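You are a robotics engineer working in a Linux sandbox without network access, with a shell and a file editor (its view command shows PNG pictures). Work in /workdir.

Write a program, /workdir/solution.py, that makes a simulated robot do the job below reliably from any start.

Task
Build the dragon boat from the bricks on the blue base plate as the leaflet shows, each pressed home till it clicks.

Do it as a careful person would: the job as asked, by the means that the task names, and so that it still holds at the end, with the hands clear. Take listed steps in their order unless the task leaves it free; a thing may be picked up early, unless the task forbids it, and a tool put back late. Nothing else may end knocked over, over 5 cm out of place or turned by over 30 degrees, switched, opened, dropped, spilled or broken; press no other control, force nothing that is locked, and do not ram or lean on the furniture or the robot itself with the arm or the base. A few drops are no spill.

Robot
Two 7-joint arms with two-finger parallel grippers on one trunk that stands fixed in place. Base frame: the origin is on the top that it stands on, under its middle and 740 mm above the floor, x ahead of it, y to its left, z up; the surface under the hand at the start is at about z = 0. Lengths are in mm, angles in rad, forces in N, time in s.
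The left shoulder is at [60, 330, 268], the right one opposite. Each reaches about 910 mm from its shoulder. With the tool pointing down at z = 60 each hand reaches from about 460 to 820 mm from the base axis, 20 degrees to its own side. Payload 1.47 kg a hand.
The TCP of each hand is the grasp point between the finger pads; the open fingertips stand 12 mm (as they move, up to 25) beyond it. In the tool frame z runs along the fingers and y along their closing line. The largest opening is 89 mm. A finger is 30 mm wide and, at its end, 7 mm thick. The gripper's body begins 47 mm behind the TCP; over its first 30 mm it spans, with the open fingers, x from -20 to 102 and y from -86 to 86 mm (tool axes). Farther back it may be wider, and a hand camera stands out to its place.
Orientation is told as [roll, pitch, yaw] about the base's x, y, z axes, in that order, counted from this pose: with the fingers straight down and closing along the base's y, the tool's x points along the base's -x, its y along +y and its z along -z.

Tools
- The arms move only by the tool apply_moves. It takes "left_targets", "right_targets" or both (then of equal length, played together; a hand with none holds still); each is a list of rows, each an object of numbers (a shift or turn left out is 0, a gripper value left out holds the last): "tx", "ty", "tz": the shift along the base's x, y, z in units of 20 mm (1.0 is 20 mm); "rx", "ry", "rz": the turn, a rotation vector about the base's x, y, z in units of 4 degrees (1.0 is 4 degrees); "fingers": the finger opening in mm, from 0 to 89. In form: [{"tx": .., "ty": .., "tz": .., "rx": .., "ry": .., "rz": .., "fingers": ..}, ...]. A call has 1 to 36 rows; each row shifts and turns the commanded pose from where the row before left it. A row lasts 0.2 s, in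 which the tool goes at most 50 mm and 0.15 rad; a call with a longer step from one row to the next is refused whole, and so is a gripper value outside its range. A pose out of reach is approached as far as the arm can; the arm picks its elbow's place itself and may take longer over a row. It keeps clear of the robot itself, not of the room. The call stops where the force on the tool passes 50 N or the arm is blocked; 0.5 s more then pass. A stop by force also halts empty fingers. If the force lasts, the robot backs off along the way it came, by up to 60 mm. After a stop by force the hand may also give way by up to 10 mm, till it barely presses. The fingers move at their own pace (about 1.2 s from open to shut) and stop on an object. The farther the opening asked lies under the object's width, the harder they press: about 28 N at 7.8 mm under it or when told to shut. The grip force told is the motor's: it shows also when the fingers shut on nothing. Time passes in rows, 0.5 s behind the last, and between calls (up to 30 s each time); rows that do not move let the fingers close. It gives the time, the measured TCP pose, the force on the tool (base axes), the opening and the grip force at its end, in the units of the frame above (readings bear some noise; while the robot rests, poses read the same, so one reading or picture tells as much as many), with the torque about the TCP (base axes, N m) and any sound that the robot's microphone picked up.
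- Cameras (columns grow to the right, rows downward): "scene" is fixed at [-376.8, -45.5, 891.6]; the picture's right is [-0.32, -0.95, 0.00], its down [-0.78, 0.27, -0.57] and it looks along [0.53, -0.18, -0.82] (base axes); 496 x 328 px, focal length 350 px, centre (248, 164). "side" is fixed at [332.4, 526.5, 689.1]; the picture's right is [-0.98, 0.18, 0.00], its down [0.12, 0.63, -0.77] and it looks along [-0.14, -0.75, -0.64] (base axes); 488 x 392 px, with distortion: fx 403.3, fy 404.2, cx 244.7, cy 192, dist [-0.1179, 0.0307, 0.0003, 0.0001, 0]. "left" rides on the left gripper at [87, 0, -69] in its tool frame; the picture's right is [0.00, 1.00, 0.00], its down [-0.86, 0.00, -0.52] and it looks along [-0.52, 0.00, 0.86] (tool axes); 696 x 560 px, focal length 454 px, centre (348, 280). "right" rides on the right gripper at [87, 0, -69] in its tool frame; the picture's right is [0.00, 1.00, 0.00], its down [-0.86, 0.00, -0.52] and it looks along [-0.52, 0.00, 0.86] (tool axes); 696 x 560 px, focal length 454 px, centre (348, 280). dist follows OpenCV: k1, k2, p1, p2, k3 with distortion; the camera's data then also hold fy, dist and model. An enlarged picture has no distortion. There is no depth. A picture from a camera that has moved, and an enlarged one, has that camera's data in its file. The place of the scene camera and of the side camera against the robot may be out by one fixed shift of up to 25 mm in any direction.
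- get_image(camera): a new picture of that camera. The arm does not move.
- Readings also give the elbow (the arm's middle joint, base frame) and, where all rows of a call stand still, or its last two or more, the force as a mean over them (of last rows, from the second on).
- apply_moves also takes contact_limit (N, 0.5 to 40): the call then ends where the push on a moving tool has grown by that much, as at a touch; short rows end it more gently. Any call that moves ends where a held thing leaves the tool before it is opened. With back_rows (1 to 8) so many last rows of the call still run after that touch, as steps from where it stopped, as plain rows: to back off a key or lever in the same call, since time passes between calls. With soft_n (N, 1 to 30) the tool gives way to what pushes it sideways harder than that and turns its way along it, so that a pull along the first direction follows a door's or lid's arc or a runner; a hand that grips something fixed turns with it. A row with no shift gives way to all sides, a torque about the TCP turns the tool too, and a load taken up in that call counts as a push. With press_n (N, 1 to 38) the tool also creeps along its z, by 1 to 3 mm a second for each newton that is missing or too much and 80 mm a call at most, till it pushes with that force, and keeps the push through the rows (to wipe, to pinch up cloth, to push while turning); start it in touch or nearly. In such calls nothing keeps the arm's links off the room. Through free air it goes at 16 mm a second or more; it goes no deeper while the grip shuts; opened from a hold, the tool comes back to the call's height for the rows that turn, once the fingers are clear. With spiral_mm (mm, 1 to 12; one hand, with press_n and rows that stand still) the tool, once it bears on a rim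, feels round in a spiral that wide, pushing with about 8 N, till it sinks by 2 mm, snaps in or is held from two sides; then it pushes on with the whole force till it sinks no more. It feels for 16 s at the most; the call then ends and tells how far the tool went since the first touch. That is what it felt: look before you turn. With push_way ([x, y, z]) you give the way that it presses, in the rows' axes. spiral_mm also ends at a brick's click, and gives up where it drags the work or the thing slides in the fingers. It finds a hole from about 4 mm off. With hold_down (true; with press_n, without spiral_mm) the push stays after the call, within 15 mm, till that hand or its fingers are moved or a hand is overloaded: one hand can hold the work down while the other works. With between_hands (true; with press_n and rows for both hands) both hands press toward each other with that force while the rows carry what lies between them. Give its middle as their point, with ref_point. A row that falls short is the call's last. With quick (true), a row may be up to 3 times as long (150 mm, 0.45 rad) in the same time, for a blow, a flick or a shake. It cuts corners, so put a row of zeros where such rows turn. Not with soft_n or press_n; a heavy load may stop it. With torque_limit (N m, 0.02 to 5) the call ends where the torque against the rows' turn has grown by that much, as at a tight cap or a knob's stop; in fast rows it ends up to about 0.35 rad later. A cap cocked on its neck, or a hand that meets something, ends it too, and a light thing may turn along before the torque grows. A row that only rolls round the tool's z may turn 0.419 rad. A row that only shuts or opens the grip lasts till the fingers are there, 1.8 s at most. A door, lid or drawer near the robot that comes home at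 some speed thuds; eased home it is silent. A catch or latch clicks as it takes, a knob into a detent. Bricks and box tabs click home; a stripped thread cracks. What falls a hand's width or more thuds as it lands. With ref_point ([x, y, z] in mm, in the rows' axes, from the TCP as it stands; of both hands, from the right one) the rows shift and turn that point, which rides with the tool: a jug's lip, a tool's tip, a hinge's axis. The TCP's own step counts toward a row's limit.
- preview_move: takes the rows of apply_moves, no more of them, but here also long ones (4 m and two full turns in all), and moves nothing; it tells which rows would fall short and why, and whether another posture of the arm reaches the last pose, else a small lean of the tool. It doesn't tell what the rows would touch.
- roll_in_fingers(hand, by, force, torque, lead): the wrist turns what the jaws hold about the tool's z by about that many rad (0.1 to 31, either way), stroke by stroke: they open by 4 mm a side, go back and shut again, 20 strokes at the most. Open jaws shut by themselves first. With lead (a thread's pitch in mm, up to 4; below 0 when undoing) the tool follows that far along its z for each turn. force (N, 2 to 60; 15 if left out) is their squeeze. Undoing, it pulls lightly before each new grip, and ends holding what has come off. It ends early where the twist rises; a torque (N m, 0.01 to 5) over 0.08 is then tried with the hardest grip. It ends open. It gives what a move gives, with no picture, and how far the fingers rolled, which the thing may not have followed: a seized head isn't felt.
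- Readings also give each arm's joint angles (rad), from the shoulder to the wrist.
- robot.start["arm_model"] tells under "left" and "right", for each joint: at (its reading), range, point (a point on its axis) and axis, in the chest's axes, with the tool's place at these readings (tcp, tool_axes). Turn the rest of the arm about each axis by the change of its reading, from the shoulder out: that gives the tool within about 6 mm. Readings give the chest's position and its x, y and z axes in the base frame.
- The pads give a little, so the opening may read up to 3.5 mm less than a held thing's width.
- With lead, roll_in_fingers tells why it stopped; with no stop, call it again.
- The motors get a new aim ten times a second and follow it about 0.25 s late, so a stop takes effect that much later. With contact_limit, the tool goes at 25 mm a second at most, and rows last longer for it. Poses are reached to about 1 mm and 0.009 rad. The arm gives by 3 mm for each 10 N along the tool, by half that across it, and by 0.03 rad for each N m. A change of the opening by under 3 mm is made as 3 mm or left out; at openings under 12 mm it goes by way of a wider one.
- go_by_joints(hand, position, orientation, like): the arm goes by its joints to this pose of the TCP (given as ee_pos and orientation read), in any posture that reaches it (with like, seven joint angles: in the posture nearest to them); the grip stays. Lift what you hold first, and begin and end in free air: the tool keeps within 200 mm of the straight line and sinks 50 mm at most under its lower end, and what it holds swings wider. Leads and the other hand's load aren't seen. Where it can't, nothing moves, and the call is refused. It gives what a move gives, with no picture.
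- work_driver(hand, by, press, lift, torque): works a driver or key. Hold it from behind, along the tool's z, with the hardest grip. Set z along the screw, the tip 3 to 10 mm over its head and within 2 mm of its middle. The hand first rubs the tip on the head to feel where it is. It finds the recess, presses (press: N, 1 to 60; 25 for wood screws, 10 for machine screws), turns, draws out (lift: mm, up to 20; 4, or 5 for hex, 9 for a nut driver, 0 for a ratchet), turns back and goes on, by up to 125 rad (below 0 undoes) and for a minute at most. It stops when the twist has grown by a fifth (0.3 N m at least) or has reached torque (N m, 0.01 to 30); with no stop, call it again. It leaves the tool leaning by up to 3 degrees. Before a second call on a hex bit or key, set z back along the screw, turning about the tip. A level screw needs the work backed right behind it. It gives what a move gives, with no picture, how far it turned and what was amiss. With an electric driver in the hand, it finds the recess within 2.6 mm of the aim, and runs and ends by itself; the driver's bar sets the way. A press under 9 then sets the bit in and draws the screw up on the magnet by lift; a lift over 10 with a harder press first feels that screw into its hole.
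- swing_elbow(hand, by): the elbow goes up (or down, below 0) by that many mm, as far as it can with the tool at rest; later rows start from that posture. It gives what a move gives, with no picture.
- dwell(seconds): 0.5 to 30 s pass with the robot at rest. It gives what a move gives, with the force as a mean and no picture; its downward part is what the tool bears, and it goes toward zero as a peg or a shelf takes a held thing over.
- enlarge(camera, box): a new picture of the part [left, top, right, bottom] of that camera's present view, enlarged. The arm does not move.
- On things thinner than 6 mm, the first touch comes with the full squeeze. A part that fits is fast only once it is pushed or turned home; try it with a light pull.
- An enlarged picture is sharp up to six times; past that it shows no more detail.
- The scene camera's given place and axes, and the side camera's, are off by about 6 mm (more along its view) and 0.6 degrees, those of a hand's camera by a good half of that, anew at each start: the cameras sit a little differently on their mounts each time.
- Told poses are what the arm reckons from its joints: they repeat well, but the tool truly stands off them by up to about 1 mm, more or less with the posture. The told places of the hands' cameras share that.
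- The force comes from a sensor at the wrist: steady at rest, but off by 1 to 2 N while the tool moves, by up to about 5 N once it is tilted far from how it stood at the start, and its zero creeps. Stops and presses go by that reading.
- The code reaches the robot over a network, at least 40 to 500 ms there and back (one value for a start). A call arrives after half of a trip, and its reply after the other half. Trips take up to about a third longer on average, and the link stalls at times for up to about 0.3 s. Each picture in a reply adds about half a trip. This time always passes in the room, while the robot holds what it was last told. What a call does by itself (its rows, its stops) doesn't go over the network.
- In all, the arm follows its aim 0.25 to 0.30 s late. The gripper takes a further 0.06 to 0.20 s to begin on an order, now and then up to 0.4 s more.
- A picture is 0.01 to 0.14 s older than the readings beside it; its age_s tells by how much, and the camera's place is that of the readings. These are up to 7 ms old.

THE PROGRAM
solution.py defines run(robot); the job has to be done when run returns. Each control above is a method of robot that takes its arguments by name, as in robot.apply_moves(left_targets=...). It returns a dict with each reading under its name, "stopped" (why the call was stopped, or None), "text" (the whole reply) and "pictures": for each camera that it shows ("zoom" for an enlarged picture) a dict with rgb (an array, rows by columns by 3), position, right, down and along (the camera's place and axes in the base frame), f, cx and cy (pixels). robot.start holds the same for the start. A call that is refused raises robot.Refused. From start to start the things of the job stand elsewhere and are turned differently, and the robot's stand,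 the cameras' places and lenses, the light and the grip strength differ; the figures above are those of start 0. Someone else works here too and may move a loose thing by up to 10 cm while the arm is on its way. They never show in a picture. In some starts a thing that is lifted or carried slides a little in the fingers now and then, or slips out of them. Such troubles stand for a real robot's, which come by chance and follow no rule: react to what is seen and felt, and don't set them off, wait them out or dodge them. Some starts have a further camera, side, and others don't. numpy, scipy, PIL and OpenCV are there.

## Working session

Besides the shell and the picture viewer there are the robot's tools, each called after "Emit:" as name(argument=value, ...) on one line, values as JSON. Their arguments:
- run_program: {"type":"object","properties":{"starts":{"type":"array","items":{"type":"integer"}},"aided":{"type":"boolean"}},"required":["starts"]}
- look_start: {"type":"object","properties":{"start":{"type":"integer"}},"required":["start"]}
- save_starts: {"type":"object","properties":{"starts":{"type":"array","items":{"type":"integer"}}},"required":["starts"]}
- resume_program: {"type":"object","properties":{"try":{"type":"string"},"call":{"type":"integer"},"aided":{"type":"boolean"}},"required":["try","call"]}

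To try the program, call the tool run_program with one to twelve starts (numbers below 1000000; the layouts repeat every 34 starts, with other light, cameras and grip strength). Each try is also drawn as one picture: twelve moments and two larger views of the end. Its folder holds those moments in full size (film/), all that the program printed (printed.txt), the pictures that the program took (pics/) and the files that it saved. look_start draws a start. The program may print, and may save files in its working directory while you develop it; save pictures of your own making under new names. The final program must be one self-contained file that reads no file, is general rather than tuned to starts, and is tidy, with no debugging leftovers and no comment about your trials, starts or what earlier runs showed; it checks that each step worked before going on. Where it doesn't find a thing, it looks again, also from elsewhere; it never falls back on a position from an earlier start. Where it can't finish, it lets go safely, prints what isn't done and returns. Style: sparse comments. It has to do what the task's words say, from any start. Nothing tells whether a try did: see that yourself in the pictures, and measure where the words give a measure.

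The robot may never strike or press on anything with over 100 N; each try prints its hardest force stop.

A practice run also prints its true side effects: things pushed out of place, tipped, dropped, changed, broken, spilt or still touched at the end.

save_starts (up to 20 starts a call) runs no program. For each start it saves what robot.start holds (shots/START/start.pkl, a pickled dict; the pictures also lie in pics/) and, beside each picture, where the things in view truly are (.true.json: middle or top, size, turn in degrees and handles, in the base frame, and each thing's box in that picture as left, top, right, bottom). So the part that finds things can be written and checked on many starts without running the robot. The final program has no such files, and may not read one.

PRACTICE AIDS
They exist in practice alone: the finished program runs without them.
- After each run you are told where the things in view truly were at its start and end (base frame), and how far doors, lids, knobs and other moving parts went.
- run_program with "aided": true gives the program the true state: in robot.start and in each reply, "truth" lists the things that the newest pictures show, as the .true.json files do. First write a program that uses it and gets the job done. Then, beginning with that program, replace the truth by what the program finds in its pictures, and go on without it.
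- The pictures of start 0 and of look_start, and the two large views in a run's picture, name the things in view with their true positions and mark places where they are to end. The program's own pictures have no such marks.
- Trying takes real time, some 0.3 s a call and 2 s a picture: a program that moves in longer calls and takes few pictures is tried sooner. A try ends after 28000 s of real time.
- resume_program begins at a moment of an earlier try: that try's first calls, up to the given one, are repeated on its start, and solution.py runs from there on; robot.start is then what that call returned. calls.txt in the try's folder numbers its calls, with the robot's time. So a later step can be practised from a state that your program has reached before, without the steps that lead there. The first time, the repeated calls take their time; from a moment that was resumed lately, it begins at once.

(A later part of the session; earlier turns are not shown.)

```bash
cd /workdir && cat src/h_model.py src/k_scene.py src/l_search.py src/m_plan.py
```

```text
# The leaflet's bricks in order: name, column and row of the middle, level, quarter turns.
LEAFLET = [
    ("red two-by-four", 3.5, 2.5, 0, 0), ("red two-by-four", 7.5, 2.5, 0, 0),
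    ("red two-by-three", 1, 2.5, 1, 0), ("red two-by-three", 9, 2.5, 1, 0),
    ("yellow round", 5.5, 2.5, 1, 0),
    ("brown one-by-six", 3, 2.5, 1, 1), ("brown one-by-six", 7, 2.5, 1, 1),
    ("green slope", 0.5, 2.5, 2, 0),
    ("green two-by-two", 9.5, 2.5, 2, 0),
    ("green two-by-three", 10, 2.5, 3, 0),
    ("orange slope", 8.5, 2.5, 4, 2),
    ("white round", 10, 2, 4, 0), ("white round", 10, 3, 4, 0),
]
LEANS = ((0,), (-0.2, 0.2), (-0.4, 0.4), (-0.6, 0.6), (-0.85, 0.85))
TIP_HALF = 16.0


class Grip:
    """A way to hold or press a brick: the tool's pose in the brick's frame, and what speaks against it."""

    def __init__(self, tool, width, cost=0.0, span=None):
        self.tool, self.width, self.cost, self.span = tool, width, cost, span
        self.by_stud = width == 2 * STUD_R


def grip_at(point, heading, lean, width, cost):
    """The grip with the fingertips at a point, leaning about their closing line; below 0 the camera comes low."""
    cost += 6 * abs(lean) + 8 * max(0, lean - 0.3) + 35 * max(0, -lean - 0.2)
    tips = flat(*point + Z * (TIP_HALF - 4) * np.sin(abs(lean)), heading)
    return Grip(tips @ pose(axes=turn(Y * lean) @ DOWN) @ pose(-Z * tip_reach(width)), width, cost)


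def body_grips(shape, middle, leans, widest, height):
    """Ways to hold a brick by two sides, near a point of it, with the fingertips at a height."""
    found = []
    for quarter in range(4):
        across = quarter % 2
        length, width = shape.half[across], 2 * shape.half[1 - across]
        if width > widest or (across and shape.form == "slope"):
            continue
        along = turn(Z * quarter * np.pi / 2) @ X
        for offset in (0, -9.5, 9.5, -35, 35):
            place = middle @ along + offset
            if abs(place) < length + 2 and (abs(offset) < 10 or length > 40):
                cost = abs(offset) / 12 + 0.5 * (offset < -10) + 0.02 * (width - 16) - 0.01 * length
                found += [grip_at(place * along + Z * height, quarter * np.pi / 2, lean, width, cost) for lean in leans]
    return found


class Step:
    """One brick of the model: its place on the plate, and the studs that take it."""

    def __init__(self, name, column, row, level, quarters, earlier):
        self.name, self.shape = name, SHAPES[name]
        self.at = flat((column - 5.5) * PITCH, (row - 2.5) * PITCH, PLATE_TALL + level * TALL, quarters * np.pi / 2)
        back = inverse(self.at)
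        studs = np.concatenate([carry(back, PLATE.studs)] + [carry(back @ step.at, step.shape.studs) for step in earlier])
        studs -= Z * STUD_TALL
        self.support = studs[(np.abs(studs) < np.r_[self.shape.half, 1]).all(1)]
        self.bearing = self.support.mean(0)
        beside = [carry(back @ step.at, step.shape.cells) for step in earlier] + [np.zeros((0, 3))]
        offsets = (self.shape.cells[:, None] - np.concatenate(beside)).reshape(-1, 3)
        offsets = offsets[np.abs(norm(offsets) - PITCH) < 1]
        self.crowded, self.away = len(offsets) > 0, np.sign(offsets.sum(0).round())
        self.on = [step for step in earlier if step.carries(self)]
        # Pressing a brick down would lever off one that reaches out this far past its own studs.
        self.overhung = any(norm(carry(back @ step.at, step.bearing)[:2] - self.bearing[:2]) > 20
                            and len(step.support) < 3 for step in self.on)

    def carries(self, step):
        studs = carry(inverse(self.at) @ step.at, step.support)
        return (norm(studs[:, None] + Z * STUD_TALL - self.shape.studs) < 1).any()

    def covers(self, step):
        """Whether this brick lies over the studs that hold another."""
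        point = carry(inverse(self.at) @ step.at, step.bearing)
        return point[2] < -1 and (np.abs(point[:2]) < self.shape.half + 1).all()

    def grips(self, leans):
        """Ways to hold the brick while it is set down; the smallest is held by its stud."""
        if len(self.shape.cells) > 1:
            return body_grips(self.shape, self.bearing, [lean for lean in leans if -0.5 < lean < 0.7], 50, 7.0)
        return [grip_at(11 * turn(Z * heading) @ X + Z * TALL, heading, lean, 2 * STUD_R, 6 * abs(lean))
                for heading in np.arange(8) * np.pi / 4 for lean in leans if abs(lean) < 0.3]

    def presses(self, leans):
        """Ways to press on the brick's studs with shut fingers."""
        top = self.bearing + Z * (TALL + STUD_TALL)
        return [grip_at(top + offset * turn(Z * heading) @ X, heading, lean, 0.0, abs(offset) / 9)
                for heading in np.arange(8) * np.pi / 4 for offset in (0, -9, 9) for lean in leans]

    def pinches(self):
        """Ways to squeeze the brick and the one under it together, from an upper edge to the far lower one."""
        found, half = [], self.shape.half[1]
        for side, flip, lean, tilt in grid([1, -1], [1, -1], [0.62, 0.54, 0.72], [0, -0.25, 0.25, -0.45, 0.45]):
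            along = np.array([0, -side * np.sin(lean), -np.cos(lean)])
            across = np.array([0, -side * np.cos(lean), np.sin(lean)])
            tops = [(0, -side * half, TALL), (0, -side * (PITCH / 2 + STUD_R), TALL + STUD_TALL)]
            lower = np.array([-4, side * half, -TALL])
            width = ((tops - lower) @ across).max()
            middle = pose(lower + across * (width / 2 + 1), np.c_[np.cross(flip * across, along), flip * across, along])
            tool = middle @ pose(axes=turn(Y * tilt)) @ pose(Z * (5 - tip_reach(width)))
            found.append(Grip(tool, width + 12 - 10 * abs(tilt), 25 * abs(lean - 0.62) + 14 * abs(tilt), width))
        return found


def model_steps():
    steps = []
    for entry in LEAFLET:
        steps.append(Step(*entry, steps))
    return steps


def variants(shape, at):
    """The poses that a brick can't be told apart in."""
    count = 12 if len(shape.cells) == 1 else shape.symmetry
    return [at @ flat(0, 0, 0, k * 2 * np.pi / count) for k in range(count)]


def leaflet_blocks(leaflet, shoulders):
    """The leaflet on its stand, the wall behind it and the ends of the table."""
    along = carry(inverse(leaflet), shoulders)[:, 0]
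    page = leaflet @ PAGE
    return [block(page, (-214, -4, -8), (214, PAGE_SIZE[1] + 4, 5)), block(leaflet, (-214, -20, 0), (214, 100, 150)),
            block(leaflet, (-1500, 105, 0), (1500, 900, WALL_TALL)),
            block(leaflet, (-1500, -1500, 0), (min(-650, along.min() - 165), 900, WALL_TALL)),
            block(leaflet, (max(760, along.max() + 250), -1500, 0), (1500, 600, 400))]


WALL_TALL = 520.0
PAGE_SIZE = (420.0, 297.0)
PAGE = pose((0, -96.5, 2), turn(X * np.radians(62)))


class Brick:
    def __init__(self, name, at):
        self.name, self.shape, self.at = name, SHAPES[name], at


class Scene:
    """What is known of the table, and how the arms get about on it."""

    def __init__(self, robot):
        readings, self.heard = dict(robot.start), Counter()
        self.arms = [Arm(robot, side, readings, self.heard) for side in ("left", "right")]
        self.leaflet = self.plate = None
        self.built, self.loose = [(PLATE, HOME)], []
        self.goal, self.barred = None, []

    def other(self, arm):
        return self.arms[arm is self.arms[0]]

    def room(self):
        return [] if self.leaflet is None else leaflet_blocks(self.leaflet, [arm.chain.shoulder for arm in self.arms])

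    def fixtures(self, arm):
        """Until the room is known, all that is low and not close round the arm's column counts as taken."""
        unknown = [block(flat(*arm.chain.shoulder[:2], 0, k * np.pi / 4), (195, -900, 0), (1200, 900, WALL_TALL - 15))
                   for k in range(8)]
        return MAST + stand_blocks(self.other(arm).chain.shoulder, OTHER_MARGIN) + (self.room() or unknown)

    def blocks(self, arm, skip=None, level=None):
        """All obstacles for an arm while the other rests; bricks of the model at a level are drawn stud by stud."""
        other = self.other(arm)
        blocks = self.fixtures(arm) + other.blocks(other.rest)
        for brick in self.loose:
            blocks += part_blocks(brick.shape, brick.at) if brick is not skip else []
        for shape, at in self.built if self.plate is not None else []:
            blocks += part_blocks(shape, self.plate @ at, level is not None and abs(at[2, 3] - level) < 1)
        return blocks

    def screens(self, arm, posture):
        """What may stand between an arm's camera and the table."""
        other = self.other(arm)
        stands = stand_blocks(arm.chain.shoulder) + stand_blocks(other.chain.shoulder)
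        return MAST + stands + self.room() + arm.blocks(posture, 0)[:6] + other.blocks(other.rest, 0)

    def look(self, arm, around=None):
        view = arm.look(around)
        view.screens = self.screens(arm, arm.joints)
        return view

    def rest(self, arm):
        if np.abs(arm.joints - arm.rest).max() > 0.15:
            other = self.other(arm)
            arm.travel(arm.rest, self.blocks(arm) + other.blocks(other.joints))

    def travel(self, arm, posture):
        self.rest(self.other(arm))
        self.goal = (arm, posture)
        note("   go", arm.side, posture)
        arm.travel(posture, self.blocks(arm))

    def penalty(self, arm, posture):
        """What speaks against a posture that failed before."""
        return 8 * sum(owner is arm and np.abs(posture - failed)[:4].max() < 0.3 for owner, failed in self.barred)

    def rise(self):
        """Lift both hands over whatever stands in the room."""
        for arm in self.arms:
            arm.shift(Z * max(1, 335 - arm.tool[2, 3]))
        for arm in self.arms:
            foot = arm.chain.shoulder * [1, 1, 0]
            outward = unit(arm.tool[:3, 3] * [1, 1, 0] - foot)
            arm.move(pose(foot + 330 * outward + 570 * Z, arm.aim[:3, :3]))
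        for arm in self.arms:
            self.rest(arm)

    def look_out(self, points, weights, arms):
        """Go to the lookout that shows most of the points; gives its arm, or None where none shows any."""
        wanted = np.flatnonzero(weights > 0)
        wanted = wanted[::len(wanted) // 400 + 1]
        points, weights, best = points[wanted], weights[wanted], (0.0, None, None)
        for arm in arms:
            postures = arm.lookouts()
            postures = postures[arm.clearance(postures, self.blocks(arm), 89) > 22]
            views = [arm.view_from(tool) for tool in arm.chain.tools(postures)]
            worth = [weights * np.clip(800 / norm(points - view.eye), 0, 1.2) ** 2 for view in views]
            bounds = [value @ view.shows(points, 25) for value, view in zip(worth, views)]
            for k in np.argsort(bounds)[::-1]:
                if bounds[k] <= best[0]:
                    break
                views[k].screens = self.screens(arm, postures[k])
                gain = worth[k] @ views[k].shows(points, 25, 15) / (1 + self.penalty(arm, postures[k]))
                best = max(best, (gain, arm, postures[k]), key=lambda entry: entry[0])
        if best[1] is not None:
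            self.travel(*best[1:])
        return best[1]


def settle(view, parts, frame, others=(), radius=2.5, slack=(5, 5, 5, 0.01, 0.01, 0.05), near=None):
    """Fit a frame that is known to a few millimetres: the frame, and the share of edges that agree."""
    shifts = grid(span(radius, 0.5), span(radius, 0.5), span(min(radius, 2) * (slack[2] > 0.5), 1))
    frame, _ = sweep(view, parts, frame, moves_of(shifts), others, near)
    return refine(view, parts, frame, slack, others, near, reaches=(1.2, 1.0, 0.8, 0.6, 0.5, 0.5))[:2]


def room_round(shape, at, growth):
    return carry(at, shape.middle + (shape.outline - shape.middle) * growth)


def load_points(arm):
    return room_round(arm.load.shape, arm.tool @ arm.held, 1.25)


class Searcher(Scene):
    lead, plate_known = None, True

    def check_brick(self, arm, brick):
        view = arm.look(room_round(brick.shape, brick.at, 1.3))
        spin = 0.1 if len(brick.shape.cells) > 1 else 1e-4
        at, agreement = settle(view, [(brick.shape, HOME)], brick.at, radius=3.5, slack=(9, 9, 0.3, 0.002, 0.002, spin))
        note("brick", vec(inverse(brick.at) @ at), agreement)
        brick.at = flat(*at[:3, 3], yaw_of(at))

    def check_load(self, arm, view=None):
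        view = view or arm.look(load_points(arm))
        shape, before = arm.load.shape, view.tool @ arm.held
        slack = (5, 5, 5, 0.02, 0.02, 0.03) if len(shape.cells) > 1 else (2, 2, 0.03, 0.001, 0.001, 1e-4)
        at, agreement = settle(view, [(shape, HOME)], before, radius=1.5, slack=slack)
        if agreement < 0.7 and len(shape.cells) > 1:
            shifts, turns = grid(span(9, 1), [0], span(9, 1)), span(0.3, 0.05)[:, None] * Y
            moves = inverse(arm.held) @ moves_of(shifts, turns, Z * 20) @ arm.held
            wide, _ = sweep(view, [(shape, HOME)], before, moves, blur_mm=0.8)
            at, agreement = max((at, agreement), settle(view, [(shape, HOME)], wide, radius=1, slack=slack), key=lambda fit: fit[1])
        change = vec(inverse(view.tool) @ at @ inverse(arm.held))
        arm.held = inverse(view.tool) @ at
        note("load" if agreement > 0.7 and norm(change[:3]) < 1.2 else "LOAD", change, agreement, arm.opening)
        if agreement < 0.7: keep(view, arm, self, None)

    def check_model(self, arm):
        view = arm.look()
        others = [] if arm.load is None else [(arm.load.shape, view.tool @ arm.held)]
        at, agreement = settle(view, self.built, self.plate, others, radius=5)
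        note("model", vec(inverse(self.plate) @ at), agreement)
        self.plate = flat(*at[:3, 3], yaw_of(at))


PICK_BACK, PLACE_BACK = 70.0, 75.0


def gape(grip):
    """The opening with which the fingers come down round a brick."""
    return min(89, grip.width + (4 if grip.by_stud else 15))


class Plan:
    """An arm, the posture it begins in, and its grip on a brick at a pose."""

    def __init__(self, cost=np.inf, arm=None, brick=None, grip=None, at=None, posture=None):
        self.cost, self.arm, self.brick, self.grip, self.at, self.posture = cost, arm, brick, grip, at, posture


def cheapest(plans):
    return min(plans, key=lambda plan: plan.cost, default=Plan())


def ranked(plans, count):
    return sorted(plans, key=lambda plan: plan.cost)[:count]


def least_leaning(options):
    """The plans that options(leans) gives, with more and more lean as long as that may pay."""
    found = []
    for leans in LEANS:
        if cheapest(found).cost > 6 * abs(leans[0]) + 2:
            found += options(leans)
    return found


class Planner(Searcher):
    """Chooses arms, grips and postures."""

    def weigh(self, arm, plans, blocks, back, opening):
        """Add to each plan the cost of getting the hand there; keep those that can be done."""
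        for width in {opening(plan.grip) for plan in plans}:
            group = [plan for plan in plans if opening(plan.grip) == width]
            tools = np.array([plan.at @ plan.grip.tool for plan in group])
            for plan, cost, posture in zip(group, *arm.approaches(tools, blocks, width, back)):
                plan.cost, plan.posture = plan.cost + cost + self.penalty(arm, posture), posture
        return [plan for plan in plans if np.isfinite(plan.cost)]

    def placings(self, step, grips, arms=None):
        """Ways to reach a brick's place in the model with the grips."""
        at, found = shifted(self.plate @ step.at, Z * 2), []
        for arm in arms or self.arms:
            plans = [Plan(grip.cost, arm, None, grip, at) for grip in grips]
            found += self.weigh(arm, plans, self.blocks(arm, level=step.at[2, 3]), PLACE_BACK, lambda grip: grip.width + 2)
        return found

    def pickings(self, arm, brick, offers, poses=None):
        """Ways to take a brick by the grips of the offered plans."""
        plans = [Plan(offer.cost, arm, brick, offer.grip, at)
                 for at in poses or variants(brick.shape, brick.at) for offer in offers]
        return self.weigh(arm, plans, self.blocks(arm, skip=brick), PICK_BACK, gape)

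    def choose_heading(self, steps):
        """The plate looks the same from both ends: let the boat head the way that is easier to build."""
        totals, plates = [], variants(PLATE, self.plate)
        for self.plate in plates:
            costs = []
            for step in steps:
                costs.append(cheapest(least_leaning(lambda leans: self.placings(step, step.grips(leans)))).cost)
                self.built.append((step.shape, step.at))
                if step.overhung:
                    costs.append(cheapest(self.placings(step, step.pinches())).cost)
            del self.built[1:]
            totals.append(np.minimum(costs, 100).sum())
        self.plate = plates[int(np.argmin(totals))]
        note("heading", np.array(totals))

    def direct_plan(self, step, bricks):
        """The best way for one arm to take one of the bricks straight to its place."""
        def options(leans):
            offers = {arm: ranked(self.placings(step, step.grips(leans), [arm]), 8) for arm in self.arms}
            return [plan for arm in self.arms for brick in bricks for plan in self.pickings(arm, brick, offers[arm])]

        return cheapest(least_leaning(options))

    def downs(self, arm, brick, grip, arms):
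        """Ways to set a brick down on a free spot that the arms reach with ease."""
        spots = carry(self.leaflet, grid(span(480, 40), np.arange(-560, -170, 40.0), [0]))
        blocks = self.blocks(arm, skip=brick) + stand_blocks(arm.chain.shoulder)
        room = gaps(np.c_[spots + Z * 15, np.zeros(len(spots))][:, None], blocks, 150) - norm(brick.shape.half) - 32
        reaches = [norm(spots[:, :2] - each.chain.shoulder[:2]) for each in arms]
        awkward = sum(((reach - 430) / 200) ** 2 for reach in reaches) + np.exp(-room / 20) + 100 * (room < 0)
        awkward += 4 * (spots[:, 0] < 130)
        poses = [flat(*spot, yaw) for spot in spots[np.argsort(awkward)[:10]] for yaw in np.arange(12) * np.pi / 6]
        return ranked(self.pickings(arm, brick, [Plan(0.0, grip=grip)], poses), 12)

    def relay_plan(self, step, bricks):
        """The best way to move one of the bricks to where it can be taken to its place: a picking and a setting down."""
        def takes(leans):
            offers = [Plan(grip.cost, grip=grip) for grip in body_grips(step.shape, 0 * Z, leans, 66, 4.0)]
            return [plan for arm in self.arms for brick in bricks for plan in self.pickings(arm, brick, offers)]

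        offers = least_leaning(lambda leans: self.placings(step, step.grips(leans)))
        placer = cheapest(offers).arm
        offers = ranked([offer for offer in offers if offer.arm is placer], 2)
        for take in ranked(least_leaning(takes), 4) if offers else []:
            for down in self.downs(take.arm, take.brick, take.grip, (take.arm, placer)):
                again = cheapest(self.pickings(placer, take.brick, offers, variants(step.shape, down.at)))
                if again.cost < offers[0].cost + 2.5:
                    take.cost += down.cost + again.cost
                    return take, down
        return Plan(), None
```

```bash
cd /workdir && cat src/n_build.py dbg.py e10.py lg.sh
```

```text
STARTED = 3.9


def firmest(studs):
    """More than enough of a push to take so many studs home."""
    return min(40, 8 + 4 * studs)


class Builder(Planner):
    """Takes the bricks and sets them in."""

    def take(self, plan):
        arm, brick, grip = plan.arm, plan.brick, plan.grip
        self.travel(arm, plan.posture)
        arm.grip(gape(grip))
        variant = inverse(brick.at) @ plan.at
        self.check_brick(arm, brick)
        at = brick.at @ variant
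        tool = at @ grip.tool
        arm.move(tool @ pose(-Z * PICK_BACK), tool @ pose(-Z * 32))
        self.loose.remove(brick)
        self.lead = at[:3, 3]
        if not arm.feel(tool @ pose(-Z * 2.5 * grip.by_stud), 6):
            raise Trouble("the fingers met something on the way down")
        if grip.by_stud:
            arm.grip(11.5)
            arm.feel(shifted(tool, -Z * 3), 3, step=0.7)
            note("stud touch", vec(inverse(tool) @ arm.tool), arm.read("ft_force"))
        arm.grip(0)
        note("grip", arm.opening, arm.read("gripper_force"))
        if not -3.8 < arm.opening - grip.width < 1.5:
            arm.grip(gape(grip))
            raise Trouble("the fingers did not get the brick")
        held = inverse(arm.tool) @ at
        arm.load, arm.held, arm.width = brick, shifted(held, -Y * held[1, 3]), grip.width
        arm.move(shifted(tool, Z * 6), shifted(tool, Z * 6) @ pose(-Z * PICK_BACK))
        self.check_load(arm)

    def set_down(self, arm, down=None):
        """Stand the held brick on the table."""
        grip = Grip(inverse(arm.held), arm.width)
        down = down or cheapest(self.downs(arm, arm.load, grip, [arm]))
        if down.arm is None:
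            raise Trouble("there is no place to set the brick down")
        self.travel(arm, down.posture)
        self.check_load(arm)
        tool = down.at @ inverse(arm.held)
        arm.move(tool @ pose(-Z * PICK_BACK), tool @ pose(-Z * 30))
        if arm.feel(shifted(tool, Z * 3), 6):
            arm.feel(shifted(tool, -Z * 3), 3, step=1)
        brick, at = arm.load, arm.tool @ arm.held
        arm.release(gape(grip))
        self.loose.append(Brick(brick.name, flat(*at[:2, 3], 0, yaw_of(at))))
        arm.move(arm.aim @ pose(-Z * PICK_BACK))

    def fetch(self, step):
        """Get a step's brick into a hand that can set it in, by way of another spot if need be."""
        for _ in range(3):
            bricks = [brick for brick in self.loose if brick.name == step.name]
            plan = self.direct_plan(step, bricks)
            relay, down = self.relay_plan(step, bricks) if plan.cost > 8 else (Plan(), None)
            if relay.cost < plan.cost or plan.arm is None and relay.arm:
                note("RELAY", relay.arm.side, relay.cost, plan.cost, vec(relay.grip.tool))
                self.take(relay)
                self.set_down(relay.arm, down)
            elif plan.arm:
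                note("STEP", step.name, plan.arm.side, plan.cost, vec(plan.grip.tool))
                self.take(plan)
                return plan.arm
        raise Trouble("no hand can bring the brick to its place")

    def measure(self, arm, step):
        """Look closely at the held brick and its place; gives the brick's pose against its place."""
        seat = self.plate @ step.at
        view = arm.look(np.r_[load_points(arm), carry(seat, step.bearing + grid([-42, 42], [-42, 42], [0]))])
        self.check_load(arm, view)
        at = view.tool @ arm.held
        plate, agreement = settle(view, self.built, self.plate, [(step.shape, at)], near=(seat[:3, 3], 110))
        error = inverse(plate @ step.at) @ at
        note("  error", vec(error), agreement)
        keep(view, arm, self, step)
        if agreement < 0.55:
            self.lead, self.plate_known = seat[:3, 3], False
            raise Trouble("the model is not where it was")
        self.plate = plate
        return error

    def over(self, arm, step, offset):
        """The tool's pose with the held brick at an offset from its place."""
        return self.plate @ step.at @ pose(offset) @ inverse(arm.held)

    def align(self, arm, step, offset):
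        """The arm takes steps of a millimetre: go to the nearest, and lean a little for the rest."""
        goal = self.plate @ step.at @ pose(offset)
        wanted = goal @ inverse(arm.held)
        for _ in range(3):
            arm.move(wanted, step=8)
            miss = arm.tool[:3, 3] - wanted[:3, 3]
            if norm(miss[:2]) < 0.75 and abs(miss[2]) < 0.85:
                break
            arm.aim = shifted(arm.aim, 0.6 * arm.offset)
        place, lean = arm.tool[:3, 3], np.zeros(3)
        for left in range(3, -1, -1):
            miss = (carry(goal, step.bearing) - carry(arm.tool @ arm.held, step.bearing)) * [1, 1, 0]
            if norm(miss) < 0.2 or not left:
                break
            lean += 0.8 * np.cross(miss, Z) / (place[2] - goal[2, 3])
            lean *= min(1, 0.024 / norm(lean))
            arm.move(pose(place, turn(lean) @ wanted[:3, :3]))
        arm.move(pose(place, arm.aim[:3, :3]))
        note("align", 3 - left, miss @ goal[:3, :3], arm.offset)

    def enter(self, arm, step, free):
        """Bring the held brick down between its neighbours, to just over its studs."""
        for _ in range(8):
            self.measure(arm, step)
            if step.crowded:
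                self.align(arm, step, step.away * 1.2 + Z * 20.7)
                if arm.sink(3.6) > free + 2:
                    note("enter failed")
                    arm.shift(Z * 3.6)
                    continue
            if arm.feel(self.over(arm, step, step.away * 0.9 + Z * 6.5), 6, step=4):
                return
            note("descent stopped")
            arm.move(self.over(arm, step, step.away * 0.9 + Z * 24))
        raise Trouble("the brick would not go in between its neighbours")

    def start(self, arm, step):
        """Bring the held brick onto its studs so that they enter it."""
        self.measure(arm, step)
        drift, depth = np.zeros(3), 2.6 if step.overhung else 3.4
        for attempt in range(12):
            self.align(arm, step, step.away * 0.1 - drift + Z * 5.5)
            if (step.crowded or attempt > 1) and norm(self.measure(arm, step)[:2, 3] + drift[:2]) > 0.45:
                self.align(arm, step, step.away * 0.1 - drift + Z * 5.5)
            hover = arm.tool @ arm.held
            force = arm.sink(depth)
            moved = inverse(hover) @ arm.tool @ arm.held
            drift = (0.5 * (carry(moved, step.bearing) - step.bearing)).clip(-0.4, 0.4) * [1, 1, 0]
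            note("touch", force, "drift", drift / 0.5)
            offsets = carry(self.measure(arm, step), step.support) - step.support
            if self.heard["click"] or offsets[:, 2].min() < STARTED and norm(offsets[:, :2]).max() < 1.0:
                return note("STARTED at", attempt)
            arm.shift(Z * depth)
        raise Trouble("the brick would not go onto its studs")

    def place(self, arm, step):
        """Set the held brick on its studs, press it home if the grip allows, and let go."""
        plan = cheapest(self.placings(step, [Grip(inverse(arm.held), arm.width)], [arm]))
        if plan.cost > 14:
            self.set_down(arm)
            raise Trouble("the brick can't be set in as it is held")
        self.travel(arm, plan.posture)
        self.check_load(arm)
        self.check_model(arm)
        arm.move(self.over(arm, step, Z * 27))
        free = arm.weigh()
        try:
            self.enter(arm, step, free)
            self.start(arm, step)
        except Trouble:
            if arm.load is None or not self.sticks(arm, free):
                raise
        self.add(step)
        if not step.overhung:
            near = norm(carry(arm.held, step.bearing)[:2]) < 20
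            self.push(arm, free, firmest(len(step.support)) if near else 5, self.over(arm, step, -Z * 2)[2, 3])
        arm.release(arm.width + (3.5 if arm.width < 12 else 6))
        arm.move(arm.aim @ pose(-Z * PICK_BACK))

    def sticks(self, arm, free):
        """Whether the model comes along when the held brick is raised; if so it is put back."""
        low = arm.aim = arm.tool
        arm.shift(Z * 22)
        borne = free - arm.weigh()
        note("sticks", borne)
        if borne > 0.3:
            arm.feel(shifted(low, -Z), 3, step=2)
        return borne > 0.3

    def add(self, step):
        self.built.append((step.shape, step.at))
        self.heard["joint"] += max(1, len(step.on))

    def owed(self):
        """How many clicks are still to come."""
        return self.heard["joint"] + self.heard["pop"] - self.heard["click"]

    def push(self, arm, free, most, lowest):
        """Press down step by step till all has clicked, then take the push off again."""
        force, trace = arm.read("ft_force")[2] - free, []
        for _ in range(25):
            if self.owed() <= 0 or force > most or arm.tool[2, 3] < lowest:
                break
            force = arm.sink(2.2 if most - force > 12 else 1.1) - free
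            trace.append(round(force))
        for _ in range(8):
            if force > 2:
                force = arm.sink(-0.35 * force - 0.3) - free
                trace.append(round(force))
        note("push", trace, self.owed(), arm.tool[2, 3] - lowest, arm.offset)
        arm.aim = arm.tool

    def come_over(self, step, grips, opening):
        """Bring an empty hand over a brick of the model; gives the arm, its grip and the brick's pose."""
        plan = cheapest(grips)
        if plan.arm is None:
            raise Trouble("no hand can reach the brick to press it home")
        self.travel(plan.arm, plan.posture)
        plan.arm.grip(opening(plan.grip))
        self.check_model(plan.arm)
        return plan.arm, plan.grip, self.plate @ step.at

    def press_home(self, step, studs):
        plans = least_leaning(lambda leans: self.placings(step, step.presses(leans)))
        arm, grip, seat = self.come_over(step, plans, lambda grip: 0)
        tool = seat @ grip.tool
        arm.move(tool @ pose(-Z * PLACE_BACK), tool @ pose(-Z * 15), shifted(tool, Z * 5.5))
        self.push(arm, arm.weigh(), firmest(studs), tool[2, 3] - 3)
        arm.move(arm.aim @ pose(-Z * PLACE_BACK))

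    def pinch_home(self, step):
        """Squeeze the brick onto the one under it, so that no load falls on that one's studs."""
        arm, grip, seat = self.come_over(step, self.placings(step, step.pinches()), lambda grip: grip.width + 2)
        tool, width = seat @ grip.tool, grip.span
        side = -np.sign(grip.tool[1, 2])
        edge = carry(seat, [-4, side * step.shape.half[1], -TALL])
        note("pinch", arm.side, grip.width, vec(grip.tool))
        arm.move(tool @ pose(-Z * PLACE_BACK), tool @ pose(-Z * 40))
        if not arm.feel(tool, 5):
            raise Blocked("the fingers met something on the way in")
        arm.grip(width - 4)
        arm.sink(-1.2)
        arm.nudge(pose(edge, turn(seat[:3, 0] * side * 0.028)) @ pose(-edge) @ arm.aim)
        clicks = self.heard["click"]
        for opening in (width - 7, width - 10, width - 13, 0):
            if self.heard["click"] == clicks:
                arm.grip(opening)
                note("  squeeze", arm.opening, arm.read("gripper_force"), arm.read("ft_force"))
        arm.grip(grip.width + 2)
        arm.move(tool, tool @ pose(-Z * PLACE_BACK))

    def seat(self, steps):
        """Press the newest brick till it has clicked, then any other that came loose over it."""
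        step = steps[-1]
        bare = [each for each in steps[-2::-1] if not any(later.covers(each) for later in steps)]
        order = [step] + [each for each in step.on if each in bare]
        for count, each in enumerate(order + order + (bare if self.heard["pop"] else [])):
            if self.owed() <= 0:
                break
            note("SEAT", each.name, self.owed())
            if each.overhung:
                self.pinch_home(each)
            else:
                firm = count >= len(order) and len(each.support) > 1
                self.press_home(each, 8 if firm else len(each.support))
        if self.owed() > 0:
            raise Trouble("the brick has not clicked home")

    def back_off(self, arm):
        """Take a low hand back the way it came."""
        arm.aim = arm.tool
        if arm.load is not None and len(self.built) > self.target:
            arm.release(arm.width + 6)
        if arm.tool[2, 3] < 170:
            lifted = shifted(arm.aim, Z * 28 * (arm.load is not None))
            arm.play(arm.rows([lifted, lifted @ pose(-Z * (45 if arm.load is not None else 70))], 15))

    def do_step(self, steps, index):
        step, self.target, misses = steps[index], index + 1, 0
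        self.heard.clear()
        for attempts_left in range(11, -1, -1):
            try:
                self.search(steps[len(self.built) - 1:])
                if len(self.built) <= self.target:
                    holder = next((arm for arm in self.arms if arm.load is not None), None)
                    if holder and misses > 1:
                        self.set_down(holder)
                        holder = None
                    misses = misses + 1 if holder else 1
                    self.place(holder or self.fetch(step), step)
                return self.seat(steps[:index + 1])
            except Trouble as trouble:
                note("TROUBLE", trouble)
                print(f"{step.name}: {trouble}")
                if isinstance(trouble, Blocked) and self.goal:
                    self.barred.append(self.goal)
                if self.goal:
                    self.back_off(self.goal[0])
                if not attempts_left:
                    raise


np.set_printoptions(precision=2, suppress=True, linewidth=200)
LOG = open("log.txt", "w")
KEPT = [0]


def vec(t):
    return np.r_[t[:3, 3], np.degrees(turn_of(t))]


def note(*things):
    print(*[f"{t:.2f}" if isinstance(t, (float, np.floating)) else t for t in things], file=LOG, flush=True)


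def keep(v, arm, job, step=None):
    import pickle
    KEPT[0] += 1
    pickle.dump(dict(rgb=cv2.imencode(".png", v.rgb)[1], f=v.f, centre=v.centre, camera=v.camera, tool=v.tool, opening=v.opening,
                     P=job.plate, held=arm.held, n=len(job.built) - 1), open(f"v{KEPT[0]:03d}.pkl", "wb"))
    note("   kept", KEPT[0])


def watch(arm, name, reply):
    lines = [l for l in reply["text"].split("\n") if l.startswith("heard")]
    if name == "dwell" and not KEPT[0]:
        note([l for l in reply["text"].split("\n") if "force" in l], [k for k in reply if "force" in k])
    lines += [l for l in reply["text"].split("\n") if "leant" in l]
    if lines or reply["stopped"]:
        note("   !", arm.side, name, f't={reply["time_s"]:.0f}', lines, (reply["stopped"] or "")[:110], arm.tool[:3, 3], arm.opening)
import pickle
NAMES={'red two-by-four brick':'red two-by-four','red two-by-three brick':'red two-by-three','yellow round brick':'yellow round','brown one-by-six brick':'brown one-by-six','green two-by-two sloped brick':'green slope','green two-by-two brick':'green two-by-two','green two-by-three brick':'green two-by-three','orange two-by-two sloped brick':'orange slope','white round brick':'white round'}
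def tpose(t): return flat(*t['centre'][:2],0,np.radians(t['yaw']))
DUMP=[0]
def dump(v,arm,tag):
    DUMP[0]+=1
    pickle.dump(dict(rgb=cv2.imencode(".png",v.rgb)[1],f=v.f,centre=v.centre,camera=v.camera,tool=v.tool,opening=v.opening,screens=v.screens,truth=arm.readings.get('truth'),side=arm.side,q=arm.joints),open(f"s{DUMP[0]:03d}_{tag}.pkl","wb"))
class Aided(Builder):
    def truth(self,arm,name,at):
        T=[t for t in arm.readings.get('truth',[]) if NAMES.get(t['name'],t['name'])==name and t['centre'][2]<14]
        return tpose(min(T,key=lambda t:norm(t['centre'][:2]-at[:2,3]))) if T else None
    def check_brick(self,arm,brick):
        v=self.look(arm);t=self.truth(arm,brick.name,brick.at)
        if t is None or norm(t[:2,3]-brick.at[:2,3])>5:
            dump(v,arm,'moved');self.loose.remove(brick);self.lead=brick.at[:3,3];raise Trouble('the brick has been moved')
        super().check_brick(arm,brick)
    def check_model(self,arm):
        v=self.look(arm);t=self.truth(arm,'blue base plate',self.plate)
        if t is None or norm(t[:2,3]-self.plate[:2,3])>6:
            dump(v,arm,'platemoved');self.plate_known=False;self.lead=self.plate[:3,3];raise Trouble('the plate has been moved')
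        super().check_model(arm)
    def missing(self,steps):
        return Counter(s.name for s in steps)-Counter(b.name for b in self.loose+[a.load for a in self.arms if a.load])
    def search(self,steps):
        if not self.missing(steps) and self.plate_known: return
        cells=carry(self.leaflet,grid(span(640,30),np.arange(-660,70,30.),[10]))
        cells=cells[gaps(np.c_[cells,0*cells[:,0]][:,None],self.room()+MAST+sum([stand_blocks(a.chain.shoulder) for a in self.arms],[]))>8]
        cells=cells[np.minimum(*[norm(cells-a.chain.shoulder*[1,1,0]) for a in self.arms])<820]
        w=np.ones(len(cells)) if self.lead is None else 0.02+np.exp(-(norm(cells-self.lead)/130)**2)
        for k in range(8):
            try: arm=self.look_out(cells,w,self.arms)
            except Blocked as e: note('BLOCKED',e,self.goal[1]);self.barred.append(self.goal);continue
            if arm is None: break
            v=self.look(arm);dump(v,arm,'out');w[v.shows(cells,25,15)]=0;note('lookout',arm.side,arm.joints,(w>0).sum())
            for t in list(arm.readings['truth']):
                c=np.array(t['centre'],float)
                if not v.shows(c[None],10,10)[0]: continue
                if 'plate' in t['name'] and not self.plate_known:
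                    at=tpose(t);self.plate_known=True
                    self.plate=at if self.plate is None else min(variants(PLATE,at),key=lambda p:norm(turn_of(inverse(p)@self.plate)))
                    dump(self.look(arm,c+grid([-125,125],[-125,125],[0])),arm,'zoomplate')
                elif t['name'] in NAMES and not any(norm(b.at[:2,3]-c[:2])<6 for b in self.loose):
                    if self.plate is not None and any(norm(carry(self.plate@at,sh.middle)-c)<7 for sh,at in self.built[1:]): continue
                    if any(a.load and norm(a.tool[:3,3]-c)<70 for a in self.arms): continue
                    dump(self.look(arm,c+grid([-60,60],[-60,60],[0])),arm,'zoom')
                    if len(self.built)>1 or self.lead is not None: note('FOUND',{k:t[k] for k in t if k!='box'})
                    if t.get('tilt',0)>10 or c[2]>14: raise SystemError('tipped')
                    self.loose.append(Brick(NAMES[t['name']],tpose(t)))
            if not self.missing(steps) and self.plate_known: return
        raise SystemError(f'missing {self.missing(steps)}')
def run(robot):
    J=Aided(robot);J.plate_known=False;J.rise();L=[t for t in robot.start['truth'] if 'leaflet' in t['name']]
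    for a in J.arms: note('cal',a.calibrate(),vec(inverse(a.told_mount)@a.mount));dump(J.look(a),a,'rest')
    zone=grid([330,450,570],span(400,100),[0,250])
    for a in J.arms:
        J.look_out(zone,np.ones(len(zone)),[a]);dump(J.look(a),a,'leaf');note('leaf',a.joints)
    J.leaflet=tpose(min(L,key=lambda t:norm(np.array(t['centre'][:2])-[500,0])))
    steps=model_steps();J.search(steps);J.choose_heading(steps)
    if BUILD:
        for k in range(len(steps)): J.do_step(steps,k)
    for a in J.arms: J.rest(a)
    for a in J.arms:
        pts=carry(J.plate,PLATE.corners);J.look_out(pts,np.ones(len(pts)),[a]) and dump(J.look(a,pts),a,'end')
    note('END',[(NAMES.get(t['name'],t['name']),t['centre'][2],t.get('tilt')) for t in a.readings['truth'] if t['name'] in NAMES])
BUILD=True
#!/bin/bash
# short digest of a run's log
grep -v -e kept -e '^load' -e '   go' -e '^align' -e '  error' -e '^touch' -e '^brick' -e '^model' -e '^grip' -e '^cal' -e '^leaf' -e "heard: click'\]" -e 'as much as was asked' -e '^stud touch' "$@" | tr -s ' ' | cut -c1-${W:-170}
```

Emit:
run_program(starts=[0,2], aided=true)

```text
start 0: the program crashed; ended at 1828 s after 1160 calls; force stops 0; side effects: none; picture: runs/032_start0/film.png
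truly, at the start (base frame, mm): blue base plate middle [191.0, -188.0, 5.0], turned -140.0 degrees; red two-by-four brick middle [182.0, 132.0, 12.0], turned -43.0 degrees; red two-by-four brick middle [-23.0, -139.0, 12.0], turned -8.0 degrees; red two-by-three brick middle [359.0, -477.0, 12.0], turned 87.0 degrees; red two-by-three brick middle [89.0, -116.0, 12.0], turned -87.0 degrees; yellow round brick middle [323.0, -36.0, 12.0], turned -100.0 degrees; brown one-by-six brick middle [445.0, -173.0, 12.0], turned 40.0 degrees; brown one-by-six brick middle [-78.0, 83.0, 12.0], turned 128.0 degrees; green two-by-two sloped brick middle [463.0, -324.0, 12.0], turned 103.0 degrees; green two-by-two brick middle [355.0, -208.0, 12.0], turned 53.0 degrees; green two-by-three brick middle [305.0, -339.0, 12.0], turned 27.0 degrees; orange two-by-two sloped brick middle [416.0, -388.0, 12.0], turned -55.0 degrees; white round brick middle [148.0, -43.0, 12.0], turned -70.0 degrees; white round brick middle [38.0, 74.0, 12.0], turned -65.0 degrees; leaflet middle [448.0, 83.0, 133.0], turned -47.0 degrees
truly, at the end (base frame, mm): blue base plate middle [209.0, -171.0, 5.0], turned -137.0 degrees; red two-by-four brick middle [186.0, -193.0, 18.0], turned 43.0 degrees; red two-by-four brick middle [233.0, -150.0, 18.0], turned -137.0 degrees; red two-by-three brick middle [156.0, -220.0, 38.0], turned -138.0 degrees; red two-by-three brick middle [251.0, -133.0, 37.0], turned 43.0 degrees; yellow round brick middle [209.0, -171.0, 37.0], turned 133.0 degrees; brown one-by-six brick middle [445.0, -173.0, 12.0], turned 40.0 degrees; brown one-by-six brick middle [-78.0, 83.0, 12.0], turned 128.0 degrees; green two-by-two sloped brick middle [463.0, -324.0, 12.0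], turned 103.0 degrees; green two-by-two brick middle [355.0, -208.0, 12.0], turned 53.0 degrees; green two-by-three brick middle [305.0, -339.0, 12.0], turned 27.0 degrees; orange two-by-two sloped brick middle [416.0, -388.0, 12.0], turned -55.0 degrees; white round brick middle [148.0, -43.0, 12.0], turned -70.0 degrees; white round brick middle [38.0, 74.0, 12.0], turned -65.0 degrees; leaflet middle [448.0, 83.0, 133.0], turned -47.0 degrees
yellow round: the brick has not clicked home
yellow round: the brick has not clicked home
yellow round: the brick has not clicked home
yellow round: the brick has not clicked home
yellow round: the brick has not clicked home
yellow round: the brick has not clicked home
yellow round: the brick has not clicked home
yellow round: the brick has not clicked home
yellow round: the brick has not clicked home
yellow round: the brick has not clicked home
yellow round: the brick has not clicked home
yellow round: the brick has not clicked home
Traceback (most recent call last):
  File "solution.py", line 1586, in run
    for k in range(len(steps)): J.do_step(steps,k)
                                ~~~~~~~~~^^^^^^^^^
  File "solution.py", line 1487, in do_step
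    return self.seat(steps[:index + 1])
           ~~~~~~~~~^^^^^^^^^^^^^^^^^^^
  File "solution.py", line 1463, in seat
    raise Trouble("the brick has not clicked home")
<run_path>.Trouble: the brick has not clicked home

start 2: the program crashed; ended at 1908 s after 1812 calls; force stops 0; side effects: none; picture: runs/032_start2/film.png
truly, at the start (base frame, mm): blue base plate middle [327.0, -247.0, 5.0], turned -131.0 degrees; red two-by-four brick middle [203.0, -17.0, 12.0], turned 180.0 degrees; red two-by-four brick middle [-16.0, 176.0, 12.0], turned 127.0 degrees; red two-by-three brick middle [665.0, -440.0, 12.0], turned 38.0 degrees; red two-by-three brick middle [-44.0, -171.0, 12.0], turned -53.0 degrees; yellow round brick middle [517.0, -631.0, 12.0], turned 75.0 degrees; brown one-by-six brick middle [299.0, -59.0, 12.0], turned 136.0 degrees; brown one-by-six brick middle [246.0, -134.0, 12.0], turned 17.0 degrees; green two-by-two sloped brick middle [512.0, -492.0, 12.0], turned -24.0 degrees; green two-by-two brick middle [486.0, -202.0, 12.0], turned 131.0 degrees; green two-by-three brick middle [528.0, -338.0, 12.0], turned 115.0 degrees; orange two-by-two sloped brick middle [384.0, -340.0, 12.0], turned 63.0 degrees; white round brick middle [33.0, -102.0, 12.0], turned -141.0 degrees; white round brick middle [159.0, -286.0, 12.0], turned 83.0 degrees; leaflet middle [511.0, -8.0, 133.0], turned -50.0 degrees
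truly, at the end (base frame, mm): blue base plate middle [320.0, -221.0, 5.0], turned -132.0 degrees; red two-by-four brick middle [299.0, -245.0, 18.0], turned 48.0 degrees; red two-by-four brick middle [341.0, -197.0, 18.0], turned -132.0 degrees; red two-by-three brick middle [272.0, -275.0, 37.0], turned 48.0 degrees; red two-by-three brick middle [357.0, -179.0, 37.0], turned 48.0 degrees; yellow round brick middle [320.0, -221.0, 37.0], turned 138.0 degrees; brown one-by-six brick middle [299.0, -59.0, 12.0], turned 136.0 degrees; brown one-by-six brick middle [246.0, -134.0, 12.0], turned 17.0 degrees; green two-by-two sloped brick middle [512.0, -492.0, 12.0], turned -24.0 degrees; green two-by-two brick middle [486.0, -202.0, 12.0], turned 131.0 degrees; green two-by-three brick middle [528.0, -338.0, 12.0], turned 115.0 degrees; orange two-by-two sloped brick middle [384.0, -340.0, 12.0], turned 63.0 degrees; white round brick middle [33.0, -102.0, 12.0], turned -141.0 degrees; white round brick middle [159.0, -286.0, 12.0], turned 83.0 degrees; leaflet middle [511.0, -8.0, 133.0], turned -50.0 degrees
red two-by-three: the robot refused a move: it found no way there; nothing moved
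yellow round: the brick has not clicked home
yellow round: the brick has not clicked home
yellow round: the brick has not clicked home
yellow round: the brick has not clicked home
yellow round: the brick has not clicked home
yellow round: the brick has not clicked home
yellow round: the brick has not clicked home
yellow round: the brick has not clicked home
yellow round: the brick has not clicked home
yellow round: the brick has not clicked home
yellow round: the brick has not clicked home
yellow round: the brick has not clicked home
Traceback (most recent call last):
  File "solution.py", line 1586, in run
    for k in range(len(steps)): J.do_step(steps,k)
                                ~~~~~~~~~^^^^^^^^^
  File "solution.py", line 1487, in do_step
    return self.seat(steps[:index + 1])
           ~~~~~~~~~^^^^^^^^^^^^^^^^^^^
  File "solution.py", line 1463, in seat
    raise Trouble("the brick has not clicked home")
<run_path>.Trouble: the brick has not clicked home
```

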